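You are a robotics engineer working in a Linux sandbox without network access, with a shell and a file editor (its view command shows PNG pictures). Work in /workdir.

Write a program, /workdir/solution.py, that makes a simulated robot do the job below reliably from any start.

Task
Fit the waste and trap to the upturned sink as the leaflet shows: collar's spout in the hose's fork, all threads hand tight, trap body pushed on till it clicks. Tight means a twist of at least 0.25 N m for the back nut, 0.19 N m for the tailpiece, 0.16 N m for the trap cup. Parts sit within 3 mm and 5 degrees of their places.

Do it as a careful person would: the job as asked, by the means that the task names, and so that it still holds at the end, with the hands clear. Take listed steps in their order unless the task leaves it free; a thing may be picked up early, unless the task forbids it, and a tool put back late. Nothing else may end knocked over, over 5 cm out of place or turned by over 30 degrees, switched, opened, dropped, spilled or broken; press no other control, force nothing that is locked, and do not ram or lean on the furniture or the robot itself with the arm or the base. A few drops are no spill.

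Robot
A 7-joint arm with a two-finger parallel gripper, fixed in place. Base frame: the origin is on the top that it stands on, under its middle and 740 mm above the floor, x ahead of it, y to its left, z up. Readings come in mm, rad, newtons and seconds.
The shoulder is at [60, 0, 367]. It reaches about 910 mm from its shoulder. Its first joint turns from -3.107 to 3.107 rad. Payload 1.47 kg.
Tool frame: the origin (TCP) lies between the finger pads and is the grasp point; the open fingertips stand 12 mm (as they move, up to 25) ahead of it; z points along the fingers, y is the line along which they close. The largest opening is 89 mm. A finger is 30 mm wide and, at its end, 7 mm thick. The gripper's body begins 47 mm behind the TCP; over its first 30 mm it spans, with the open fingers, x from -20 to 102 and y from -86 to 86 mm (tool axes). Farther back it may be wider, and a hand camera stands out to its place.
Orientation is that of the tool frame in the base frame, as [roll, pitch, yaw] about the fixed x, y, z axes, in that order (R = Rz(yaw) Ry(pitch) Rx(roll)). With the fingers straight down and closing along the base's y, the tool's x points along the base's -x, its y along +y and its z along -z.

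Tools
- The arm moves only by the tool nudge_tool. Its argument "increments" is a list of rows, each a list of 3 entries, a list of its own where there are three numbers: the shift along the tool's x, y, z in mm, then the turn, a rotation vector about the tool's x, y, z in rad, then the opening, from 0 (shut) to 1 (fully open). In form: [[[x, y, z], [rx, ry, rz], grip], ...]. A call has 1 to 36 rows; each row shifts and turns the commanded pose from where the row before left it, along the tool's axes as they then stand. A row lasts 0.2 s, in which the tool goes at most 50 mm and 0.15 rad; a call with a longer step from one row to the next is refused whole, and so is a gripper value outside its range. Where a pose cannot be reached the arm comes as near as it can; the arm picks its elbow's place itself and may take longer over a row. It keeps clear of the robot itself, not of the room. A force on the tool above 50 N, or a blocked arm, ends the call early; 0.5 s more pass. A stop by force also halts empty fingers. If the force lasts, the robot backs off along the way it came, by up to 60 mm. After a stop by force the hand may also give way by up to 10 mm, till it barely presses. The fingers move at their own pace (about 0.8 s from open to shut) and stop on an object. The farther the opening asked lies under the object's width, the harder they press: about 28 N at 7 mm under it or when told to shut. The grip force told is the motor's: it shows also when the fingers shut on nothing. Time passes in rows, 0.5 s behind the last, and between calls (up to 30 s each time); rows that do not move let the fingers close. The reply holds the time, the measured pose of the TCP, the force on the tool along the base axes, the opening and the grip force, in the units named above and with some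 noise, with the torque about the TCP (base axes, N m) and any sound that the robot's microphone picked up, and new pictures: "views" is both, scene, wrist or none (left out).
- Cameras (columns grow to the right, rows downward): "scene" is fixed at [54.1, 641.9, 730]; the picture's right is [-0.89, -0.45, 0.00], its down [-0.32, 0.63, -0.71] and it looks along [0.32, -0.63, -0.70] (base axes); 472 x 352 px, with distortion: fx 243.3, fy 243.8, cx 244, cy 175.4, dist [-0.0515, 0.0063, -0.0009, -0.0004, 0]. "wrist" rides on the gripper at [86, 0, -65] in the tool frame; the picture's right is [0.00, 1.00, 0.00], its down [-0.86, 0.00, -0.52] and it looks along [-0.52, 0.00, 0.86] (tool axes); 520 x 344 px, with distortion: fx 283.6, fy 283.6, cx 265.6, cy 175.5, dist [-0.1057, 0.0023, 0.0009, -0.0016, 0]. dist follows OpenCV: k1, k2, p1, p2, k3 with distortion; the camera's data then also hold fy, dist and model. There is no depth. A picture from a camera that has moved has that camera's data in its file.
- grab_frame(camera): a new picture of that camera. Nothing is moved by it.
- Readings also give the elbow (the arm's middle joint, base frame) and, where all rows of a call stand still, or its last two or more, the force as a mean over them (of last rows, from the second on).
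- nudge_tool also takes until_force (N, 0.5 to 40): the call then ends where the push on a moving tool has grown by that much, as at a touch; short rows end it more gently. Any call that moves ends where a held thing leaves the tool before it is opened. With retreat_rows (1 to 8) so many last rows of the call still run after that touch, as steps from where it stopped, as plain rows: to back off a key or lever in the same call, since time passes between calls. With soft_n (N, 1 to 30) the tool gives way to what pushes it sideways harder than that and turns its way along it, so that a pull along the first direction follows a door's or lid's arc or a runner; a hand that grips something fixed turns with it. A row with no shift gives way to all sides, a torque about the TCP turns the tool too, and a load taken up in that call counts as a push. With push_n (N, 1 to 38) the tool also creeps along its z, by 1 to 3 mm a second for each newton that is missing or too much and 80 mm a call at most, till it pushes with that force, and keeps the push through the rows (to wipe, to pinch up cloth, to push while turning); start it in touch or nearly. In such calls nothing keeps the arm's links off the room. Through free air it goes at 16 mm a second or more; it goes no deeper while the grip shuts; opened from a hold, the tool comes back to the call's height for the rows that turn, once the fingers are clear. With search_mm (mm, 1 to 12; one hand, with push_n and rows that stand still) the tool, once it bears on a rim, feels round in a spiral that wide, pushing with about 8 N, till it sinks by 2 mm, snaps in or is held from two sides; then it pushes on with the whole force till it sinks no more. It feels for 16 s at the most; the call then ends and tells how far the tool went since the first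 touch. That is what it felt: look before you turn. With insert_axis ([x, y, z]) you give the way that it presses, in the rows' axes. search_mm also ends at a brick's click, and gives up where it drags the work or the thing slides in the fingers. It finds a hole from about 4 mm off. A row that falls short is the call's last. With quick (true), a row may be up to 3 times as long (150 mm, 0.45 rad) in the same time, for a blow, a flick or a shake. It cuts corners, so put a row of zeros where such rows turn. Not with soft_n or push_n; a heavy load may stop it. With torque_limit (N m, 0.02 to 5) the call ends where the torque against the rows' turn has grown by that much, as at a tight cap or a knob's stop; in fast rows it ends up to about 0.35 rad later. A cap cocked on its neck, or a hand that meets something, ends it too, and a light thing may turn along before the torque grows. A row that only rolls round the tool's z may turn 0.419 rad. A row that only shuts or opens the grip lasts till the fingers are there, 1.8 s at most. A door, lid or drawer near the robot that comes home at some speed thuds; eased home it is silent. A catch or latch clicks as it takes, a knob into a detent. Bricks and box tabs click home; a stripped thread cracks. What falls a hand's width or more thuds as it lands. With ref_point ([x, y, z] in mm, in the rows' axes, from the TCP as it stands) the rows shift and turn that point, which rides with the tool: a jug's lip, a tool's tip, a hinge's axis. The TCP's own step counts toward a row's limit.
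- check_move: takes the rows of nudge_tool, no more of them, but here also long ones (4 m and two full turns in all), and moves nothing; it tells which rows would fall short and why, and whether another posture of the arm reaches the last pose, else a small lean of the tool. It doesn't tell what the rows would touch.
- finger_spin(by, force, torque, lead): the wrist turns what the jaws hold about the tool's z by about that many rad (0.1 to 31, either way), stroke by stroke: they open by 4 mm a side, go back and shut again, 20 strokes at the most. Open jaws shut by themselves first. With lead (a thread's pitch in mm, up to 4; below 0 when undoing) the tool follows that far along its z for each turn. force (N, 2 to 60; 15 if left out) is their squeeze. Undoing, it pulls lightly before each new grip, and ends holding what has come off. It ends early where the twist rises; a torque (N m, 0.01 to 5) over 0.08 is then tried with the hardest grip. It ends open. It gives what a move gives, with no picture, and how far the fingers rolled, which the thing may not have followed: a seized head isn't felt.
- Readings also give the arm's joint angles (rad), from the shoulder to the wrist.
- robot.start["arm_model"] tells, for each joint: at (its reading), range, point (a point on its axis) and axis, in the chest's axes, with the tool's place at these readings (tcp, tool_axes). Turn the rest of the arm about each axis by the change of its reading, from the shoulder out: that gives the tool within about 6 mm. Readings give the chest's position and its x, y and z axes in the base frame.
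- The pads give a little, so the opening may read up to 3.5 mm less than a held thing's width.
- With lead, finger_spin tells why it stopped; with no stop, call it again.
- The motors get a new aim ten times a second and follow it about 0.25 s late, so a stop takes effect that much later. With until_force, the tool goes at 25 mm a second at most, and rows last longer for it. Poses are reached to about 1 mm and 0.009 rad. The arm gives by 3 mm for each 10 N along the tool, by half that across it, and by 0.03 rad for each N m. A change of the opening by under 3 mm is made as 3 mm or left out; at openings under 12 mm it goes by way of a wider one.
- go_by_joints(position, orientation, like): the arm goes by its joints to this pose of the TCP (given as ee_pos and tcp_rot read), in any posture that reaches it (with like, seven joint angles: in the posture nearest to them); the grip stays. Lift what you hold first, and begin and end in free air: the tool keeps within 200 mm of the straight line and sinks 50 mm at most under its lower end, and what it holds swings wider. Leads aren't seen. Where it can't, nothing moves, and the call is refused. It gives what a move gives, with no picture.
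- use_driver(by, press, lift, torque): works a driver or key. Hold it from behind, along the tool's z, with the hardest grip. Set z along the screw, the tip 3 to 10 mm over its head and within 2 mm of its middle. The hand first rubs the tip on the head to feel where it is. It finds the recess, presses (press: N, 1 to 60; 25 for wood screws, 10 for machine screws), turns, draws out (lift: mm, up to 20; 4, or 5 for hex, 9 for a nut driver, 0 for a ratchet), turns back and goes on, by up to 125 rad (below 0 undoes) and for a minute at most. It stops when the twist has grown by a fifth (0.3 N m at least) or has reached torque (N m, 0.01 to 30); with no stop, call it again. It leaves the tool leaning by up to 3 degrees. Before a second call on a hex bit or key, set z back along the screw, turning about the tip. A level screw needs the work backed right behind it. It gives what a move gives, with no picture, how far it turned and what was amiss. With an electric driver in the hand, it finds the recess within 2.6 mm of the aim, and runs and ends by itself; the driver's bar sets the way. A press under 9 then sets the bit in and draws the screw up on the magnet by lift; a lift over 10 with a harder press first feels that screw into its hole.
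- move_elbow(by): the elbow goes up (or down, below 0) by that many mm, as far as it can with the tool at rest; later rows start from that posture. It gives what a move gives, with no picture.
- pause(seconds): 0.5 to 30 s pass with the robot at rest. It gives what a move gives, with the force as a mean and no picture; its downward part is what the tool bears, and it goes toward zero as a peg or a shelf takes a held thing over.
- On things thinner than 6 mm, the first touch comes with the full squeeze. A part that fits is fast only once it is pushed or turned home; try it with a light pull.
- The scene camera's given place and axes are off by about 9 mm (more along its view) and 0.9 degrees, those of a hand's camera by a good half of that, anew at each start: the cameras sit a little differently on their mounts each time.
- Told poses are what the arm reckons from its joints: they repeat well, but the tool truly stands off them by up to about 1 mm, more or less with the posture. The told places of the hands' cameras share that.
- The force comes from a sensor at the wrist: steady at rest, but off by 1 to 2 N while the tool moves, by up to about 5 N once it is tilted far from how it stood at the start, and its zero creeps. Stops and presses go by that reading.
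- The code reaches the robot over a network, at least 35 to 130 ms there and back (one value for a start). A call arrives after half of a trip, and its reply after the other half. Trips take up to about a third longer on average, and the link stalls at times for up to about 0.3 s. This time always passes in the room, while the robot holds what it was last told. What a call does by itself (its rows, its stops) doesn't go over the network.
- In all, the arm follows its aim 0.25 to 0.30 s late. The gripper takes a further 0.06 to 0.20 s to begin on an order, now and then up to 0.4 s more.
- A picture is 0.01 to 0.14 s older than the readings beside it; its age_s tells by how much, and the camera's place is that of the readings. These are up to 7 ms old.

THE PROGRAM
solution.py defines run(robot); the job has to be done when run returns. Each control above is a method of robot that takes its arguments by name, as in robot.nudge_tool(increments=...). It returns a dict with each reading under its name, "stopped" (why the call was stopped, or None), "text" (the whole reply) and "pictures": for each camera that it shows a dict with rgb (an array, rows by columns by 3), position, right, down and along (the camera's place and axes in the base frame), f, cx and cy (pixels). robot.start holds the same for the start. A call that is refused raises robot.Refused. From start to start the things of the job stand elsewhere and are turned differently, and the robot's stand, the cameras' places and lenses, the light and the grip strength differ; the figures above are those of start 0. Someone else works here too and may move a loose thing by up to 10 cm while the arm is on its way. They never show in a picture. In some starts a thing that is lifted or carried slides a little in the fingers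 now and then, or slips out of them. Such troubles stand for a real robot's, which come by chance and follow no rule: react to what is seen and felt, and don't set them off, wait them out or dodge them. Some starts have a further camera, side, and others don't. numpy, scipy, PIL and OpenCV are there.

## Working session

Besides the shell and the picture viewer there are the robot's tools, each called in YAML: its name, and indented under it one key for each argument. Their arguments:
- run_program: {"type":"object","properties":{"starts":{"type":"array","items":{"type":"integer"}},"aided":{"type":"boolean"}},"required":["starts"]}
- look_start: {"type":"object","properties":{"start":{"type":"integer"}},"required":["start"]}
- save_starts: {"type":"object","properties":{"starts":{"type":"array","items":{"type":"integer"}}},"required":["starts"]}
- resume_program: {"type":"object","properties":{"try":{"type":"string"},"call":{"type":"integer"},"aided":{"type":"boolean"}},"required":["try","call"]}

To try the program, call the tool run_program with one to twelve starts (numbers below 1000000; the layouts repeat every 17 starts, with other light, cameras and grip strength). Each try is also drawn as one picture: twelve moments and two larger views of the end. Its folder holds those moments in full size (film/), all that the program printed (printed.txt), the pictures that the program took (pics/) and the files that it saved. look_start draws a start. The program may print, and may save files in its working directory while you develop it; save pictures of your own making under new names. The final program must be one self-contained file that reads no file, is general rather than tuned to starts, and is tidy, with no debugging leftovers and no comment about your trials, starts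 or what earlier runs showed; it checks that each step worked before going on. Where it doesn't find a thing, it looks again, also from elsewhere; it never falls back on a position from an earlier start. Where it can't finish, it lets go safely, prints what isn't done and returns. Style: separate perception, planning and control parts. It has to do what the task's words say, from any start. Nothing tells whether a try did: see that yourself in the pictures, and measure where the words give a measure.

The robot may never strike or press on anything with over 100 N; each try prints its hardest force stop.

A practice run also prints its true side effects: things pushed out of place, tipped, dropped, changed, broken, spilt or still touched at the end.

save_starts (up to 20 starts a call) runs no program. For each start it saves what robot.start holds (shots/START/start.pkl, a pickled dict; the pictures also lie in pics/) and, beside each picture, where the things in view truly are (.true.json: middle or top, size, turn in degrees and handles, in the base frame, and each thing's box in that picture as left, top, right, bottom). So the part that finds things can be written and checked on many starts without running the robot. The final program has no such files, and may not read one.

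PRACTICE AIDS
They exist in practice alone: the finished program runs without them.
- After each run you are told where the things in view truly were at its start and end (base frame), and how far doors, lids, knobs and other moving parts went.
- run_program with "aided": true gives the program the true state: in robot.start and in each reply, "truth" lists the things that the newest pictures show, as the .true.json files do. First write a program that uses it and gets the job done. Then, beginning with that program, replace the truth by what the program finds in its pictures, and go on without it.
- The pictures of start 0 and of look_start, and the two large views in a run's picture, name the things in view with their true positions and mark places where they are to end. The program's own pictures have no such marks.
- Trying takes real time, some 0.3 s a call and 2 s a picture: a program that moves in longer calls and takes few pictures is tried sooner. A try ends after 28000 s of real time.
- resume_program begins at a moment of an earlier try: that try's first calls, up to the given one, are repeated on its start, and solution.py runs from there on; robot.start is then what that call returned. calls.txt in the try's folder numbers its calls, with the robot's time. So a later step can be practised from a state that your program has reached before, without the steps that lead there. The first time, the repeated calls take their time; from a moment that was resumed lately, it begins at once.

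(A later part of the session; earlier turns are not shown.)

```bash
cd /workdir && cat src/e_find.py
```

```text
def colour_shares(view, wood):
    """For each colour of part, how much each pixel looks like it, given a mask of where wood is."""
    log = np.log(view.smooth + 8)
    warm, red, light = log[..., 0] - log[..., 2], log @ np.float32([1, -2, 1]), log.mean(axis=2)
    wood = wood & (warm > 0.3)
    if wood.sum() > 1000:
        warm, red, light = (channel - np.median(channel[wood]) for channel in (warm, red, light))
    else:
        warm, red, light = warm - 0.65, red + 0.1, light - np.median(light) + 0.3
    blue = ramp(warm, -0.7, -0.95)
    pale = ramp(warm, -0.18, -0.4) * (1 - blue) * ramp(light, -1.3, -0.9)
    red = ramp(red, 0.2, 0.45) * ramp(warm, -0.25, -0.05)
    black = ramp(light, -0.55, -0.95) * (1 - blue) * (1 - red) * ramp(warm, 0.25, 0.0)
    dark = np.maximum(black, ramp(warm, -0.1, -0.25) * ramp(light, -0.15, -0.4) * (1 - blue))
    return {'pale': pale, 'blue': blue, 'red': red, 'black': black, 'dark': dark}


def read_colours(view, sink):
    """Gives the view its colour shares, and for each colour the evidence for a part at each pixel."""
    steel, stand = view.cover([Solid(sink, STEEL)]), view.cover([Solid(np.eye(4), ROBOT_STAND)], 4)
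    clamps, fingers = view.cover([Solid(sink, CLAMPS)]), view.cover(view.fingers())
    pale = steel | stand | view.cover([Solid(sink, [LEAFLET])])
    table = view.cover([Solid(sink, [TABLE])])
    black = stand | view.cover([Solid(sink, [PAD, WASTE])]) | ~table
    lookalikes = {'pale': pale, 'red': clamps, 'blue': stand, 'black': black, 'dark': black | pale}
    fixed = steel | stand | clamps
    view.shares = colour_shares(view, table & ~(pale | clamps | fingers))
    for colour, share in view.shares.items():
        evidence = share * np.where(lookalikes[colour], 0.25, 1) - (1 - share) * np.where(fixed, 0.6, 1)
        view.evidence[colour] = np.pad((evidence * ~fingers)[1:-1, 1:-1], 1).astype(np.float32)


def discount(views, solid):
    """Takes what the solid covers out of the views' evidence."""
    for view in views:
        covered = view.cover([solid])
        for evidence in view.evidence.values():
            evidence[covered] = np.minimum(evidence[covered], -0.1)


def evidence_at(views, colour, points):
    return np.array([sample(view.evidence[colour], view.project(points)) for view in views])


SIGHT_LINES = spread(unit(np.random.default_rng(0).normal(size=(4000, 3))), 300)


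@lru_cache(maxsize=None)
def halos(part):
    """For each sight line, points just outside the part's silhouette."""
    rows = []
    for line in SIGHT_LINES:
        points, _, across, border = outline(part, part.centre + 300 * line)
        rows.append(spread((points + 4 * across)[border], 40))
    return np.array(rows)


@lru_cache(maxsize=None)
def relief():
    """The heights of the bench on a 2 mm grid about the waste."""
    cells = np.stack(np.meshgrid(*[np.arange(-800, 800, 2.0)] * 2, 0), axis=-1)[:, :, 0]
    heights = np.zeros(cells.shape[:2], np.float32)
    for shape in STEEL + CLAMPS + WOODWORK:
        inside = shape.distance(cells + Z * shape.centre) < 0
        heights[inside] = np.maximum(heights[inside], shape.hull()[:, 2].max())
    return heights


def heights_above(sink, points):
    """How far points lie above what is fixed on the bench."""
    return points[..., 2] - sample(relief(), (apply(inverse(sink), points)[..., :2] + 800) / 2)


def rough_scores(part, poses, views, sink):
    """How well each pose fills, and does not overfill, the part's colour in the views, resting on the bench."""
    inside = apply(poses, part.inside)
    scores = evidence_at(views, part.colour, inside).mean(axis=(0, 2))
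    for view in views:
        toward = (view.eye - apply(poses, [part.centre])) @ poses[:, :3, :3]
        halo = apply(poses, halos(part)[(toward[:, 0] @ SIGHT_LINES.T).argmax(axis=1)])
        scores -= 0.6 * evidence_at([view], part.colour, halo)[0].mean(axis=1) / len(views)
    gaps = heights_above(sink, inside)
    return scores - 0.6 - 1.5 * ramp(gaps, 0, -6).mean(axis=1) - 0.02 * np.maximum(gaps.min(axis=1) - 6, 0)


def random_rotations(part, count, rng):
    """Orientations in which the part may have come to rest: standing, leaning or lying on its flat side."""
    rolls, tilts, headings = rng.uniform(-np.pi, np.pi, count), rng.normal(0, 0.2, count), rng.uniform(-np.pi, np.pi, count)
    if part.height > 30:
        tilts += rng.choice([0, 0, np.pi / 4, np.pi / 2, np.pi / 2, np.pi / 2, np.pi], count)
        flat = (np.abs(tilts - np.pi / 2) < 0.6) & (rng.random(count) < 0.8)
        rolls[flat] = (np.sign(rolls) * np.pi / 2 + rolls / 10)[flat]
    return Rotation.from_euler('zyz', np.c_[rolls, tilts, headings]).as_matrix()


def about_centre(part, rotations, centres):
    poses = np.tile(np.eye(4), (len(centres), 1, 1))
    poses[:, :3, :3], poses[:, :3, 3] = rotations, centres - rotations @ part.centre
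    return poses


def rough_poses(part, views, region, sink, rng, count=8):
    """Distinct poses, best first, at which the part's colour is seen within the region (a cloud of points)."""
    evidence = evidence_at(views, part.colour, region)
    weights = np.maximum(evidence.mean(axis=0) + np.minimum(evidence.min(axis=0), 0) - 0.1, 0).astype(float) ** 2
    if not weights.any():
        return []
    rotations = random_rotations(part, 5000, rng)
    arms = (part.centre - rng.choice(part.inside, len(rotations)))[..., None]
    centres = rng.choice(region, len(rotations), p=weights / weights.sum()) + (rotations @ arms)[..., 0]
    gaps = heights_above(sink, apply(about_centre(part, rotations, centres), part.inside)).min(axis=1)
    centres[:, 2] -= np.clip(gaps - 2, -15, 40)
    scores = rough_scores(part, about_centre(part, rotations, centres), views, sink)
    for keep, step in zip(np.geomspace(700, 60, 14).astype(int), np.geomspace(9, 1.5, 14)):
        best = np.argsort(-scores)[:keep]
        rotations, centres, scores = rotations[best], centres[best], scores[best]
        for shifts, turns in ((1, 0), (0.2, 1), (0.6, 0), (0.4, 0.5)):
            turned = Rotation.from_rotvec(rng.normal(0, turns * step / 35, (keep, 3))).as_matrix() @ rotations
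            moved = centres + rng.normal(0, shifts * step, (keep, 3)) * (1, 1, 0.5)
            tried = rough_scores(part, about_centre(part, turned, moved), views, sink)
            better = tried > scores
            rotations[better], centres[better], scores[better] = turned[better], moved[better], tried[better]
    distinct = []
    for pose in about_centre(part, rotations, centres)[np.argsort(-scores)]:
        if len(distinct) < count and all(apart(part, pose, other) > 9 for other in distinct):
            distinct.append(pose)
    return distinct


def apart(part, first, second):
    """About how far the part's surface moves between two poses."""
    marks = np.array([(0, 0, -10), (0, 0, max(part.height, 30))] + [(60, 0, 0)] * (not part.round), float)
    return np.linalg.norm(apply(first, marks) - apply(second, marks), axis=1).max()


def outline(part, eye):
    """The part's edges as seen from an eye in its frame: points, tangents, outward directions, and
    which of them border on the background."""
    pieces = [part.rims]
    for tube in part.tubes:
        toward = eye - tube.origin - tube.axis * ((eye - tube.origin) @ tube.axis)
        share = tube.outer / np.linalg.norm(toward)
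        count = int((tube.high - tube.low) / 4)
        if share < 0.95 and count > 1:
            heights = np.linspace(tube.low, tube.high, 2 * count + 1)[1::2, None]
            for side in (-1, 1):
                radial = share * unit(toward) + side * np.sqrt(1 - share ** 2) * np.cross(tube.axis, unit(toward))
                pieces.append((tube.origin + heights * tube.axis + tube.outer * radial, np.tile(tube.axis, (count, 1)),
                               np.tile(radial, (count, 1)), np.full(count, True)))
    points, tangents, outward, sharp = (np.concatenate(rows) for rows in zip(*pieces))
    sight, lengths = unit(points - eye), np.linalg.norm(points - eye, axis=1)
    across = unit(np.cross(sight, tangents))
    across *= np.where(np.sum(across * outward, axis=1) < 0, -1, 1)[:, None]
    beside = unit(points + np.where(sharp, 0.8, 0.2)[:, None] * across - eye)
    border = ~np.any([tube.crossed(eye, beside, np.inf, 0) for tube in part.tubes], axis=0)
    seen = (sharp | border) & ~np.any([tube.crossed(eye, sight, lengths, 0.3) for tube in part.tubes], axis=0)
    return points[seen], tangents[seen], across[seen], border[seen]


def hidden(view, points, solids):
    """Which points lie behind the solids, as the view sees them."""
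    ahead = points[:, None] + unit(view.eye - points)[:, None] * np.geomspace(3, 130, 18)[:, None]
    return distance_to(solids, ahead, 1.0).min(axis=1) < 0.3


Edges = namedtuple('Edges', 'points pixels normals offsets trust support')


def match_edges(part, pose, view, blockers, width):
    """Looks for picture edges within a few widths (pixels, or more from very near) of the part's outline.

    Where the view's colours have been read, the outline should also have the part's colour on its inner side.
    """
    points, tangents, across, border = outline(part, apply(inverse(pose), view.eye))
    rotation, placed = pose[:3, :3], apply(pose, points)
    pixels, normals = edge_normals(view, placed, tangents @ rotation.T, across @ rotation.T)
    keep = view.contains(pixels)
    if keep.any():
        keep &= ~hidden(view, placed, blockers + view.fingers())
    points, pixels, normals, border = points[keep], pixels[keep], normals[keep], border[keep]
    if len(points) < 8:
        return None
    width *= max(1, 0.6 * view.focal[0] / np.linalg.norm(part.middle(pose) - view.eye))
    reach, along = np.ceil(2.5 * width), normals[:, ::-1] * (1.2, -1.2)
    offsets = steps_across(view.smooth, pixels[:1], normals[:1], reach)[0]
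    change = np.linalg.norm(sum(steps_across(view.smooth, pixels + k * along, normals, reach)[1]
                                for k in (-1, 0, 1)) / 3, axis=2)
    peaks = (change >= ndimage.maximum_filter1d(change, 5, axis=1)) & (np.abs(offsets) < reach)
    colour, due = 0.6, 0.2
    if view.shares:
        within, beyond = (sample(view.shares[part.colour], pixels[:, None] + (offsets + k)[:, None] * normals[:, None])
                          for k in (-2, 2))
        colour = np.where(border[:, None], np.maximum(0.15 + 0.85 * within - 0.5 * beyond, 0), colour)
        due = np.where(border, 0.4, due)
    weight = peaks * colour * ramp(change, 1.5, 9) * np.exp(-0.5 * (offsets / width) ** 2)
    total = weight.sum(axis=1)
    return Edges(points, pixels, normals, weight @ offsets / (total + 1e-9), total / (total + 0.15),
                 weight.max(axis=1) - due)


Slack = namedtuple('Slack', 'axes shift turn')
LOOSE = Slack(np.eye(3), (15, 15, 15), (0.5, 0.5, 0.5))


def refine(part, pose, views, blockers, widths, slack=LOOSE, prior=None):
    """Draws the part's outline onto the pictures' edges, searching within each width in turn.

    slack tells how far the part's middle may lie and be turned from the prior pose, along and about which axes.
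    """
    prior, spans = pose if prior is None else prior, np.r_[slack.shift, slack.turn]
    for width in widths:
        middle = part.middle(pose)
        gone = np.r_[(middle - part.middle(prior)) @ slack.axes, rotvec_of(pose @ inverse(prior)) @ slack.axes]
        rows, targets = [np.diag(1 / spans)], [-gone / spans]
        for view in views:
            edges = match_edges(part, pose, view, blockers, width)
            if edges:
                placed = apply(pose, edges.points)
                slopes = np.stack([np.sum((view.project(placed + 0.1 * axis) - edges.pixels) * edges.normals, axis=1)
                                   for axis in np.eye(3)], axis=1) / 0.1
                weight = np.sqrt(edges.trust) / (2 * width)
                rows.append(np.c_[slopes @ slack.axes, np.cross(placed - middle, slopes) @ slack.axes] * weight[:, None])
                targets.append(edges.offsets * weight)
        step = 1.3 * np.linalg.lstsq(np.vstack(rows), np.concatenate(targets), rcond=None)[0]
        pose = shift(middle + slack.axes @ step[:3]) @ turn(slack.axes @ step[3:]) @ shift(-middle) @ pose
    return pose


def edge_score(part, pose, views, blockers, width=1.0):
    """How well the outline lies on edges: about 0.3 when it does, and near or below 0 when not."""
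    found = [match_edges(part, pose, view, blockers, width) for view in views]
    support = np.concatenate([edges.support for edges in found if edges] + [np.zeros(30)])
    return support.mean()


WIDE, NARROW = (4, 3, 2.5, 2, 1.5), (1.5, 1.2, 1, 1, 0.8, 0.8, 0.7, 0.7)
Sighting = namedtuple('Sighting', 'pose score')


def best_fit(part, guesses, views, blockers, slack=LOOSE):
    """The guess that fits the pictures best once it is refined."""
    rough = [(refine(part, guess, views, blockers, WIDE, slack), guess) for guess in guesses]
    rough.sort(key=lambda pair: -edge_score(part, pair[0], views, blockers, 1.5))
    fine = [refine(part, pose, views, blockers, NARROW, slack, guess) for pose, guess in rough[:3]]
    return max((Sighting(pose, edge_score(part, pose, views, blockers)) for pose in fine),
               key=lambda sighting: sighting.score, default=Sighting(None, -1))


def grid_points(low, high, step=5.0):
    return np.stack(np.meshgrid(*(np.arange(a, b, step) for a, b in zip(low, high))), axis=-1).reshape(-1, 3)
```

```bash
cd /workdir && ls; ls tries 2>/dev/null | tail; ls -d */ ; grep -v "  twist" $(ls -d */030_start13)/log.txt | awk '/dip|tailpiece: fitted/{f=1} f' | head -150
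```

```text
dev
pics
runs
shots
solution.py
src
start0
up.py
v
dev/
pics/
runs/
shots/
src/
start0/
v/
   50   2:search dip tube 0.25 err [ 0.   0.6 -1.3] tilt 0.4/0 true [311.0, 429.0, 36.0] (2 guesses, 0.5s)
   83   3:search tailpiece 0.34 err [ 0.8  0.3 -0.2] tilt 98.8/98 true [203.0, -303.0, 24.0] (4 guesses, 2.5s)
   83   4:search overflow collar 0.33 err [ 1.3  1.  -0.6] tilt 0.3/0 yaw -57.3/-58.0 true [482.0, -276.0, 11.0] (8 guesses, 5.1s)
   83   5:search back nut 0.38 err [1.  0.3 0. ] tilt 1.1/0 true [383.0, -268.0, 7.0] moved [ 0.3 -0.3 -2.5] [ 1.8 -0.5 -0.1]
   83   6:search fibre washer 0.41 err [ 1.   0.5 -1.1] tilt 0.9/0 true [455.0, -90.0, 28.0] moved [ 0.3  0.3 -1. ] [-0.5 -0.6  0. ]
   83   7:search waste seal 0.36 err [ 1.   0.1 -0.1] tilt 1.1/0 true [276.0, -133.0, 22.0] moved [0.7 0.  1.8] [0.4 1.8 0. ]
  107   8:examine waste seal 0.36 err [ 0.8 -0.   0.5] tilt 0.2/0 true [276.0, -133.0, 22.0] moved [-0.2 -0.1  0.6] [-0.1 -1.2 -0.1]
  107 PICK #44 waste seal final True w 11.5 lean 0 tilt 0 cost 2.2 [-0.6 -0.1 -0.   2.9  0.   0.3 -1.5] 0.6s
  113   9:recheck waste seal 0.38 err [ 0.9 -0.3  0.2] tilt 0.2/0 true [276.0, -133.0, 22.0] moved [ 0.1 -0.3 -0.3] [ 0.1 -0.   0. ]
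  119    #50 nudge_tool {'until_force': 5} [ 295.4 -148.    45.1] F [-0.1, 0.4, 0.1] T [-0.06, -0.01, 0.0] w 27.2 
  123    #52 nudge_tool {'until_force': 12} [ 295.3 -147.8   69.9] F [0.1, 0.6, -0.2] T [-0.09, 0.03, 0.0] w 11.6 
  126   10:in_hand waste seal 0.22 err [ 0.8 -0.   0.7] tilt 0.3/0 true [277.0, -133.0, 112.0] moved [ 0.4 -0.  -0.3] [-0.2 -0.1 -0. ]
  126 PLACE #54 (None, array([ 0.6, -0.3, -0. ,  2.6,  0. ,  0.8,  0.1]), np.float64(0.7))
  131   11:in_hand waste seal 0.17 err [0.9 1.2 1.3] tilt 0.6/0 true [340.0, 210.0, 222.0] moved [ 0.2  0.  -0.2] [-0.2  0.6  0. ]
  131   12:in_hand waste seal 0.17 err [0.9 1.2 1.3] tilt 0.6/0 true [340.0, 210.0, 222.0] (24 guesses, 1.3s)
  137    #61 nudge_tool {'until_force': 4} [351.4 190.1 222.6] F [0.2, 0.5, 0.6] T [-0.06, -0.02, 0.0] w 11.2 stopped in row 7: TOUCH
  140    #63 nudge_tool {'until_force': 12} [352.  190.6 253.2] F [-0.1, 0.3, 0.0] T [-0.05, -0.03, -0.01] w 26.4 
  150   13:inspect waste seal 0.28 err [-0.   0.8  0.9] tilt 0.1/0 true [341.0, 210.0, 142.0] moved [0.7 0.1 0.9] [ 0.   0.1 -0. ]
  150 >>> waste seal: fitted
  161   14:examine overflow collar 0.28 err [1.3 1.  0.3] tilt 0.3/0 yaw -57.8/-58.0 true [482.0, -276.0, 11.0] moved [-0.1  0.   0.8] [-0.1  0.2 -0.5]
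  161 PICK #74 overflow collar final True w 57 lean 0 tilt 0 cost 0.1 [-0.6  0.5 -0.   2.2 -0.   0.5  1. ] 0.6s
  170   15:recheck overflow collar 0.16 err [ 1.2  0.7 -0.1] tilt 0.6/0 yaw -57.7/-58.0 true [482.0, -276.0, 11.0] moved [-0.1 -0.3 -0.4] [-0.3  0.1  0. ]
  175    #80 nudge_tool {'until_force': 5} [ 476.6 -263.2   25.1] F [-0.4, 0.3, 0.5] T [-0.05, -0.07, 0.0] w 68.0 
  179    #82 nudge_tool {'until_force': 12} [ 475.9 -263.1   50.1] F [0.1, 0.3, -0.5] T [-0.04, 0.01, 0.0] w 58.0 
  182   16:in_hand overflow collar 0.25 err [0.6 0.1 0.2] tilt 0.2/0 yaw -57.7/-58.0 true [482.0, -275.0, 101.0] moved [ 0.8 -0.  -0.6] [ 0.3 -0.4 -0.1]
  182 PLACE #84 (None, array([ 0.6, -0.3,  0. ,  2.6, -0. ,  0.8, -0.4]), np.float64(0.1))
  188   17:in_hand overflow collar 0.22 err [0.3 0.3 0.1] tilt 0.1/0 yaw 90.0/90.0 true [340.0, 224.0, 230.0] moved [ 0.1 -0.   0.1] [-0.1 -0.1 -0.2]
  197    #91 nudge_tool {'until_force': 4} [340.  210.9 171.4] F [-0.3, 0.2, 0.6] T [-0.07, 0.0, 0.0] w 58.0 stopped in row 33: TOUCH
  200    #93 nudge_tool {'until_force': 12} [339.  210.1 200.4] F [-0.6, 0.3, -0.2] T [-0.06, -0.07, 0.0] w 68.0 
  210   18:inspect overflow collar 0.24 err [ 0.4  1.1 -0.4] tilt 0.3/0 yaw 90.5/90.0 true [340.0, 224.0, 157.0] moved [-0.  -0.  -0.9] [ 0.1 -0.3 -0. ]
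  210 >>> overflow collar: fitted
  216   19:examine fibre washer 0.40 err [1.  0.7 0.1] tilt 1.1/0 true [455.0, -90.0, 28.0] moved [0.  0.2 1.2] [-1.4 -1.   0.2]
  216 PICK #102 fibre washer final True w 57 lean 0 tilt 1 cost 0.3 [-0.2  0.2 -0.   2.5 -0.   0.4 -0. ] 0.6s
  222   20:recheck fibre washer 0.32 err [ 0.7  0.6 -0.1] tilt 1.1/0 true [455.0, -90.0, 28.0] moved [-0.4 -0.1 -0.2] [-0.   0.1 -0. ]
  228    #108 nudge_tool {'until_force': 5} [455.  -88.3  46. ] F [-0.5, 0.3, 0.3] T [-0.05, -0.07, 0.0] w 68.0 
  232    #110 nudge_tool {'until_force': 12} [455.2 -88.6  71.1] F [-0.4, 0.4, -0.3] T [-0.06, -0.07, 0.0] w 57.2 
  235   21:in_hand fibre washer 0.24 err [-0.5  0.8 -0.8] tilt 1.2/0 true [455.0, -90.0, 118.0] moved [-0.9 -0.1  1.1] [ 0.7 -1.4  0.4]
  235 PLACE #112 (None, array([ 0.6, -0.3, -0. ,  2.6,  0. ,  0.8, -1. ]), np.float64(0.3))
  241   22:in_hand fibre washer 0.25 err [ 0.4 -0.1  0.1] tilt 0.5/1 true [340.0, 210.0, 222.0] moved [ 0.3  0.1 -0.4] [0.5 0.1 0.3]
  246    #119 nudge_tool {'until_force': 4} [340.4 211.2 214.4] F [-0.1, 0.4, 0.2] T [-0.07, -0.01, 0.0] w 56.0 stopped in row 9: TOUCH
  250    #120 nudge_tool {'push_n': 8, 'search_mm': 4} [340.1 211.1 189.9] F [-0.5, 0.3, 1.2] T [-0.09, -0.06, 0.0] w 56.0 the tool went since the first touch: [-0.6, -0.7, -23.5]|stopped in row 1: it sank and bears again, or is held from two sides; the commanded pose is now the measured one
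  253    #122 nudge_tool {'until_force': 12} [339.9 210.3 220.3] F [0.0, 0.2, -0.1] T [-0.03, 0.0, 0.0] w 68.4 
  262   23:inspect fibre washer 0.24 err [ 0.2  0.9 -0.1] tilt 0.8/0 true [340.0, 211.0, 170.0] moved [-0.1  1.  -1.3] [-0.8 -0.3  0.1]
  262 >>> fibre washer: fitted
  274   24:examine back nut 0.26 err [ 1.   0.3 -0.3] tilt 1.1/0 true [383.0, -268.0, 7.0] moved [ 0.   0.1 -0.3] [-0.5 -1.   0.1]
  274 PICK #134 back nut final True w 56.5 lean 0 tilt 1 cost 0.5 [-0.7  0.3 -0.   2.4 -0.   0.4 -2.4] 0.6s
  280   25:recheck back nut 0.22 err [ 1.1 -0.5 -0.3] tilt 0.5/0 true [383.0, -268.0, 7.0] moved [ 0.1 -0.8 -0. ] [ 0.6  0.3 -0. ]
  286    #140 nudge_tool {'until_force': 5} [ 383.7 -268.3   23.4] F [-0.1, 0.2, 0.1] T [-0.03, -0.01, 0.0] w 68.4 
  290    #142 nudge_tool {'until_force': 12} [ 383.8 -268.2   48.9] F [-0.7, 0.5, 0.0] T [-0.06, -0.1, 0.0] w 57.2 
  292   26:in_hand back nut 0.22 err [ 1.  -0.4 -0.6] tilt 0.8/0 true [383.0, -268.0, 98.0] moved [-0.6  0.1 -0.7] [-0.3 -0.2 -0. ]
  292 PLACE #144 (None, array([ 0.6, -0.3,  0. ,  2.6, -0. ,  0.8, -2.5]), np.float64(0.0))
  300   27:in_hand back nut 0.23 err [ 0.9  0.8 -0.1] tilt 0.3/1 true [340.0, 210.0, 227.0] moved [ 0.1  0.1 -0.2] [0.1 0.3 0. ]
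  305    #151 nudge_tool {'until_force': 4} [340.4 210.6 207.5] F [0.3, 0.2, 0.7] T [-0.06, -0.03, -0.01] w 57.2 stopped in row 14: TOUCH
  313    #152 nudge_tool {'push_n': 4, 'torque_limit': 0.3} [340.  210.7 205.2] F [-2.8, 1.6, 5.1] T [-0.12, -0.04, 0.04] w 57.2 
  318    #157 nudge_tool {'until_force': 5} [340.1 211.7 206.9] F [-0.4, 0.2, 0.3] T [-0.03, -0.05, 0.0] w 67.2 
  367    #158 finger_spin {'by': 12, 'force': 15, 'torque': 0.12, 'lead': 3.0} [340.3 210.3 201.8] F [-0.1, 0.3, 0.3] T [-0.04, -0.01, 0.0] w 71.2 fingers rolled: 12.008|strokes: 5
  414    #159 finger_spin {'by': 12, 'force': 15, 'torque': 0.12, 'lead': 3.0} [340.2 211.1 198.9] F [-0.7, 0.5, 0.1] T [-0.07, -0.11, -0.01] w 71.2 fingers rolled: 7.941|strokes: 5|stopped: the twist at the wrist rose to the torque asked for
  478    #227 nudge_tool {'until_force': 12} [339.8 211.4 229.8] F [-0.3, 0.7, 0.4] T [-0.09, -0.04, -0.02] w 66.8 
  488   28:inspect back nut 0.19 err [ 0.4  0.6 -0.2] tilt 0.5/0 true [340.0, 210.0, 179.0] moved [ 0.2 -0.1 -0.2] [ 0.1 -0.5 -0. ]
  488 >>> back nut: fitted
  500   29:examine tailpiece 0.13 err [ 1.1  1.1 -1. ] tilt 99.0/98 true [203.0, -303.0, 24.0] moved [ 0.3  0.8 -0.9] [ 0.1 -0.3 -0.4]
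  500 PICK #239 tailpiece final False w 39 lean 90 tilt 11 cost 7.1 [-1.2  0.2  0.   2.5  0.1  0.6  0.8] 1.2s
  505   30:recheck tailpiece 0.16 err [ 1.1  0.7 -0.8] tilt 98.1/98 true [203.0, -303.0, 24.0] moved [-0.  -0.3  0.2] [-0.8  0.4  0.1]
  511    #245 nudge_tool {'until_force': 5} [ 197.2 -317.7   33.2] F [-0.4, 0.5, 0.1] T [-0.08, -0.06, -0.03] w 49.6 
  515    #247 nudge_tool {'until_force': 12} [ 197.2 -317.9   57.5] F [-0.4, 0.3, -0.3] T [-0.04, -0.07, -0.02] w 39.2 
  517   31:in_hand tailpiece 0.18 err [ 1.2  0.5 -0.2] tilt 97.9/98 true [203.0, -303.0, 114.0] moved [-0.4  0.  -0.3] [0.  0.1 0.1]
  517   32:in_hand tailpiece 0.18 err [ 1.2  0.5 -0.2] tilt 97.9/98 true [203.0, -303.0, 114.0] (24 guesses, 0.9s)
  517 PLACE #249 ((-108, 0, 133.0), array([-1.1,  0.6,  0.7,  2.4,  0.7,  1.5, -2.7]), np.float64(1.8))
  526   33:in_hand tailpiece 0.19 err [ 0.7  0.7 -0.8] tilt 0.2/0 true [340.0, 102.0, 207.0] moved [ 0.2  0.  -0.1] [ 0.   0.1 -0.1]
  533    #256 nudge_tool {'until_force': 4} [343.   91.7 180.4] F [-0.1, 0.3, 0.7] T [0.08, 0.04, 0.0] w 39.2 stopped in row 18: TOUCH
  536    #258 nudge_tool {'until_force': 12} [351.   62.4 180.5] F [-0.2, 0.3, -0.6] T [0.1, 0.04, -0.04] w 50.0 
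  546   34:examine tailpiece 0.20 err [ 0.2  0.5 -0.5] tilt 0.6/0 true [340.0, 102.0, 165.0] moved [ 0.1 -0.3 -0.5] [-0.3 -0.3  0.1]
  546 PICK #266 tailpiece final True w 39 lean 0 tilt 1 cost 0.1 [ 0.4 -0.5  0.   2.7 -0.   1.   1.2] 1.0s
  553   35:recheck tailpiece 0.11 err [ 0.3  0.8 -0. ] tilt 0.2/0 true [340.0, 102.0, 165.0] moved [0.1 0.3 0.4] [0.7 0.5 0. ]
  559    #272 nudge_tool {'until_force': 5} [340.  102.8 191.5] F [-0.5, 0.1, -0.2] T [0.0, -0.09, -0.02] w 50.0 
  563    #274 nudge_tool {'until_force': 12} [339.5 102.7 217.3] F [-0.4, 0.2, -0.6] T [-0.01, -0.06, -0.02] w 39.2 
  566   36:in_hand tailpiece 0.21 err [0.5 0.9 0.6] tilt 0.1/0 true [339.0, 102.0, 255.0] moved [ 0.1 -0.1 -0.4] [ 0.  0. -0.]
  566 PLACE #276 (None, array([ 0.6, -0.3,  0. ,  2.5, -0. ,  1. , -2.5]), np.float64(0.0))
  573   37:in_hand tailpiece 0.19 err [-0.2  0.6 -0.1] tilt 0.2/0 true [340.0, 210.0, 252.0] moved [0.2 0.1 0. ] [-0.   0.1  0. ]
  577    #282 nudge_tool {'until_force': 4} [340.3 210.6 256.6] F [-0.5, 0.3, 0.5] T [-0.05, -0.02, -0.02] w 39.2 stopped in row 8: TOUCH
  584    #283 nudge_tool {'push_n': 4, 'torque_limit': 0.3} [340.1 210.7 254. ] F [-1.9, 0.3, 3.3] T [-0.04, -0.05, 0.02] w 39.2 
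  589    #288 nudge_tool {'until_force': 5} [340.4 210.7 254. ] F [-0.5, 0.7, -0.1] T [-0.1, -0.08, -0.02] w 50.4 
  640    #289 finger_spin {'by': 12, 'force': 15, 'torque': 0.12, 'lead': 3.0} [340.6 210.1 248.2] F [-0.9, 0.4, 0.4] T [-0.06, -0.14, -0.02] w 58.4 fingers rolled: 12.008|strokes: 5
  664    #290 finger_spin {'by': 12, 'force': 15, 'torque': 0.12, 'lead': 3.0} [340.  210.6 247.3] F [-0.8, 0.5, 0.4] T [-0.05, -0.13, -0.01] w 58.8 fingers rolled: 1.466|strokes: 3|stopped: the twist at the wrist rose to the torque asked for
  703    #330 nudge_tool {'until_force': 12} [340.3 210.6 277.2] F [-0.6, 0.2, 0.0] T [-0.02, -0.1, -0.02] w 50.0 
  712   38:inspect tailpiece 0.24 err [ 0.   0.8 -0.3] tilt 0.1/0 true [340.0, 210.0, 221.0] moved [-0.2  0.1 -0.3] [0.1 0.  0. ]
  712 >>> tailpiece: fitted
  723   39:examine trap body 0.36 err [-0.8  1.1 -0. ] tilt 89.5/90 yaw 14.7/15.0 true [406.0, 637.0, 43.0] moved [-0.2 -0.4  0.2] [-0.9  0.7  0.1]
  723 PICK #341 trap body final False w 48.5 lean 75 tilt 26 cost 5.5 [ 0.9  1.2  0.   0.8  0.4  1.3 -1. ] 1.7s
  729   40:recheck trap body 0.32 err [-1.   1.4  0.4] tilt 90.1/90 yaw 14.8/15.0 true [406.0, 637.0, 43.0] moved [-0.2  0.2  0.4] [ 0.8 -0.5  0. ]
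  735    #347 nudge_tool {'until_force': 5} [384.8 595.   58.8] F [-0.7, -0.1, 0.3] T [0.02, -0.12, -0.03] w 60.0 
  739    #349 nudge_tool {'until_force': 12} [384.9 594.8  83.5] F [-1.0, 0.1, -1.1] T [-0.03, -0.11, -0.03] w 48.4 
  741   41:in_hand trap body 0.26 err [-0.9  0.7  0.7] tilt 89.5/90 yaw 14.5/14.0 true [405.0, 638.0, 133.0] moved [ 0.3 -0.1  0.1] [-0.4 -0.5  0.1]
  741 PLACE #351 (None, array([0. , 0.2, 0. , 2.1, 0.8, 1.9, 0.6]), np.float64(0.4))
  748   42:in_hand trap body 0.25 err [ 1.5 -0.6  0.6] tilt 1.6/2 yaw -117.4/-121.0 true [322.0, 181.0, 316.0] moved [ 0.8 -0.6 -0.5] [-2.7 -1.7 -0.5]
  752    #358 nudge_tool {'until_force': 4} [347.4 202.1 331. ] F [-0.6, 0.0, -0.7] T [0.01, -0.05, -0.08] w 48.4 stopped in row 8: TOUCH
  770    #359 nudge_tool {'push_n': 8, 'search_mm': 4} [347.2 203.7 315.1] F [4.9, -11.4, 6.8] T [-0.06, -0.26, -0.07] w 48.4 the tool went since the first touch: [-0.5, 1.3, 0.6]
  775    #361 nudge_tool {'until_force': 12} [361.1 187.3 320.3] F [-0.7, 0.3, -0.1] T [0.01, -0.01, -0.06] w 59.6 
  786   43:inspect trap body 0.21 err [ 0.1  0.7 -0.7] tilt 0.3/0 yaw -125.1/-125.0 true [320.0, 182.0, 277.0] moved [-0.9 -0.5 -1.5] [ 0.6 -0.4 -3.1]
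  786 PICK #367 trap body final True w 57 lean 0 tilt 0 cost 0.0 [ 0.6 -0.4  0.   2.3  0.   1.2  2.6] 1.6s
  796   44:recheck trap body 0.17 err [-0.   1.  -1.2] tilt 0.4/0 yaw -125.4/-125.0 true [320.0, 182.0, 277.0] moved [-0.1  0.3 -0.4] [ 0.4  0.  -0.4]
  802    #374 nudge_tool {'until_force': 5} [340.1 211.3 291.9] F [-1.0, 0.0, 0.7] T [0.02, -0.15, -0.01] w 67.6 
  806    #376 nudge_tool {'until_force': 12} [340.1 210.9 317.1] F [-1.0, 0.1, -0.8] T [0.01, -0.17, -0.01] w 56.0 
  809   45:in_hand trap body 0.24 err [ 0.   0.8 -1.1] tilt 0.2/0 yaw -125.1/-125.0 true [320.0, 182.0, 367.0] moved [-0.  -0.3  0.2] [ 0.6  0.2 -0.5]
  809 PLACE #378 (None, array([ 0.6, -0.4,  0. ,  2.4, -0. ,  1.1, -1.2]), np.float64(0.0))
  816   46:in_hand trap body 0.26 err [-0.1 -0.  -1. ] tilt 0.2/0 yaw 89.7/90.0 true [340.0, 246.0, 318.0] moved [0.  0.1 0.1] [-0.1  0.   0.1]
  820    #384 nudge_tool {'until_force': 4} [340.1 210.6 307.3] F [-1.1, -0.1, -0.9] T [-0.1, -0.16, -0.01] w 56.0 stopped in row 9: TOUCH
  838    #385 nudge_tool {'push_n': 8, 'search_mm': 4} [340.7 211.1 291.6] F [-7.3, -7.3, 10.9] T [0.04, 0.0, 0.03] w 56.0 the tool went since the first touch: [0.3, 0.3, -0.2]
  841    #386 nudge_tool {'until_force': 36} [339.9 212.6 283. ] F [-16.4, -7.7, 27.6] T [-0.3, 0.44, 0.06] w 56.0 heard: snap
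  846    #388 nudge_tool {'until_force': 12} [340.9 212.6 301.6] F [-1.2, -0.3, 0.2] T [0.06, -0.19, -0.01] w 67.6 
  855   47:inspect trap body 0.11 err [-0.7  1.6 -4.8] tilt 1.0/0 yaw 87.2/86.0 true [342.0, 245.0, 276.0] moved [-0.7 -0.6  4.6] [-0.2  0.2  0.3]
  855 PICK #393 trap body final True w 57 lean 0 tilt 1 cost 0.0 [ 0.7 -0.4 -0.   2.3 -0.   1.2 -0.3] 1.5s
  862   48:recheck trap body 0.16 err [-0.4  0.2 -1.5] tilt 0.7/0 yaw 86.9/86.0 true [342.0, 245.0, 276.0] moved [ 0.4 -1.3  3.3] [ 0.9  0.3 -0.3]
  868    #399 nudge_tool {'until_force': 5} [340.1 210.9 289.3] F [-0.7, 0.3, 0.4] T [-0.03, -0.12, 0.0] w 67.6 
  871    #401 nudge_tool {'until_force': 12} [340.3 210.7 289.4] F [-0.1, 0.6, 0.3] T [-0.01, -0.1, 0.0] w 58.0 stopped in row 3: TOUCH
  871 >>> trap body: it does not come free
  874    #403 nudge_tool {'until_force': 12} [340.4 210.9 320.3] F [-1.3, 0.7, 0.4] T [-0.09, -0.2, -0.01] w 67.6 
  884   49:inspect trap body 0.22 err [ 0.4  0.6 -0.9] tilt 0.2/0 yaw 86.5/86.0 true [342.0, 245.0, 276.0] moved [ 0.4 -0.   1.1] [-0.2 -0.9 -0.4]
  884 >>> trap body: fitted
  893   50:examine dip tube 0.25 err [-0.4  0.7 -0.3] tilt 0.5/0 true [311.0, 429.0, 36.0] moved [-0.4  0.1  1. ] [-0.1 -0.1 -0.1]
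  893 PICK #415 dip tube final True w 25 lean 15 tilt 15 cost 0.7 [ 1.1  0.6 -0.   1.8 -0.1  1.  -0.4] 1.6s
  902   51:recheck dip tube 0.23 err [-0.6  0.9  0.2] tilt 0.6/0 true [311.0, 429.0, 36.0] moved [-0.2  0.3  0.4] [-0.3  0.2 -0. ]
  908    #422 nudge_tool {'until_force': 5} [310.5 433.5  76.4] F [-0.9, 0.3, 0.6] T [0.0, -0.13, 0.03] w 35.6 
  912    #424 nudge_tool {'until_force': 12} [310.2 434.2 101.1] F [-0.8, 0.1, 0.3] T [0.03, -0.11, 0.02] w 25.2 
  914   52:in_hand dip tube 0.22 err [-1.1 -0.  -0.4] tilt 1.0/0 true [312.0, 429.0, 126.0] moved [ 0.  -0.2 -0.5] [ 0.1  1.9 -0.4]
  914 PLACE #426 (None, array([ 0.7, -0.2, -0. ,  1.9, -0. ,  1.7, -0.1]), np.float64(0.4))
  920   53:in_hand dip tube 0.20 err [-0.1  1.2  0. ] tilt 0.7/1 true [341.0, 210.0, 375.0] moved [ 0.6  0.1 -0.5] [ 0.1 -0.5 -0.4]
  928    #433 nudge_tool {'until_force': 4} [344.5 214.1 347.5] F [-1.3, 0.3, 1.1] T [0.01, -0.09, 0.01] w 25.2 stopped in row 30: TOUCH
  932    #434 nudge_tool {'push_n': 8, 'search_mm': 4} [343.9 213.7 334.4] F [-1.6, 0.0, 1.2] T [0.08, -0.17, 0.03] w 25.2 the tool went since the first touch: [-0.6, -0.7, -13.1]|stopped in row 1: it sank and bears again, or is held from two sides; the commanded pose is now the measured one
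  935    #436 nudge_tool {'until_force': 12} [349.8 219.5 363.4] F [-1.1, 0.0, 0.1] T [0.02, -0.16, 0.02] w 35.6 
  945   54:inspect dip tube 0.19 err [ 0.4  0.5 -0.4] tilt 0.3/0 true [340.0, 210.0, 294.0] moved [-0.3 -0.2 -0.4] [ 0.3 -0.3 -0. ]
  945 >>> dip tube: fitted
  955   55:examine trap cup 0.38 err [-0.4  0.9 -1.2] tilt 1.1/0 true [434.0, 522.0, 44.0] moved [-0.4 -0.3  0.6] [-1.7 -0.2  0.1]
  955 PICK #447 trap cup final True w 57.5 lean 0 tilt 1 cost 0.0 [ 1.   0.8 -0.   1.4 -0.   0.9 -0.3] 1.7s
  962   56:recheck trap cup 0.26 err [-0.4  0.9 -1. ] tilt 0.2/0 true [434.0, 522.0, 44.0] moved [-0.   0.   0.2] [ 0.8 -0.5  0. ]
  968    #453 nudge_tool {'until_force': 5} [433.6 522.8  58.9] F [-1.2, 0.1, 0.2] T [0.01, -0.18, -0.01] w 68.4 
  972    #455 nudge_tool {'until_force': 12} [433.6 522.8  83.2] F [-1.1, 0.3, -0.3] T [-0.02, -0.17, -0.01] w 58.8 
  974   57:in_hand trap cup 0.25 err [ 0.1  1.2 -0.1] tilt 0.6/1 true [434.0, 522.0, 133.0] moved [0.  0.  0.1] [-0.  -0.3 -0. ]
  974 PLACE #457 (None, array([ 0.6, -0.4,  0. ,  2.3,  0. ,  1.3, -2.5]), np.float64(0.0))
  981   58:in_hand trap cup 0.21 err [0.4 0.9 0.2] tilt 0.4/0 true [339.0, 210.0, 364.0] moved [ 0.1  0.  -0.2] [ 0.1  0.4 -0. ]
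  987    #464 nudge_tool {'until_force': 4} [340.  210.6 341. ] F [-1.8, 0.0, 0.8] T [0.0, -0.17, 0.0] w 58.4 stopped in row 15: TOUCH
  995    #465 nudge_tool {'push_n': 4, 'torque_limit': 0.3} [340.3 210.7 338.5] F [-2.2, -0.3, 3.0] T [-0.04, -0.18, 0.03] w 58.4 
  999    #469 nudge_tool {'until_force': 5} [340.3 210.8 338.6] F [-1.0, 0.1, 0.5] T [0.0, -0.15, 0.0] w 68.4 
 1052    #470 finger_spin {'by': 12, 'force': 15, 'torque': 0.12, 'lead': 3.0} [339.9 210.9 334.6] F [-1.1, -0.1, 0.1] T [0.03, -0.17, -0.01] w 72.8 fingers rolled: 12.008|strokes: 5
 1075    #471 finger_spin {'by': 12, 'force': 15, 'torque': 0.12, 'lead': 3.0} [339.4 210.3 334.1] F [-0.9, 0.0, 0.1] T [0.03, -0.14, -0.01] w 72.8 fingers rolled: 1.484|strokes: 3|stopped: the twist at the wrist rose to the torque asked for
 1100    #495 nudge_tool {'until_force': 12} [338.9 210.7 364.1] F [-1.1, 0.0, 0.2] T [0.01, -0.16, -0.01] w 68.8 
 1109   59:inspect trap cup 0.25 err [0.  0.9 0.1] tilt 0.1/0 true [340.0, 210.0, 317.0] moved [-0.1  0.2  0.2] [0.1 0.1 0. ]
 1109 >>> trap cup: fitted
 1109 >>> The waste and trap are fitted.
```

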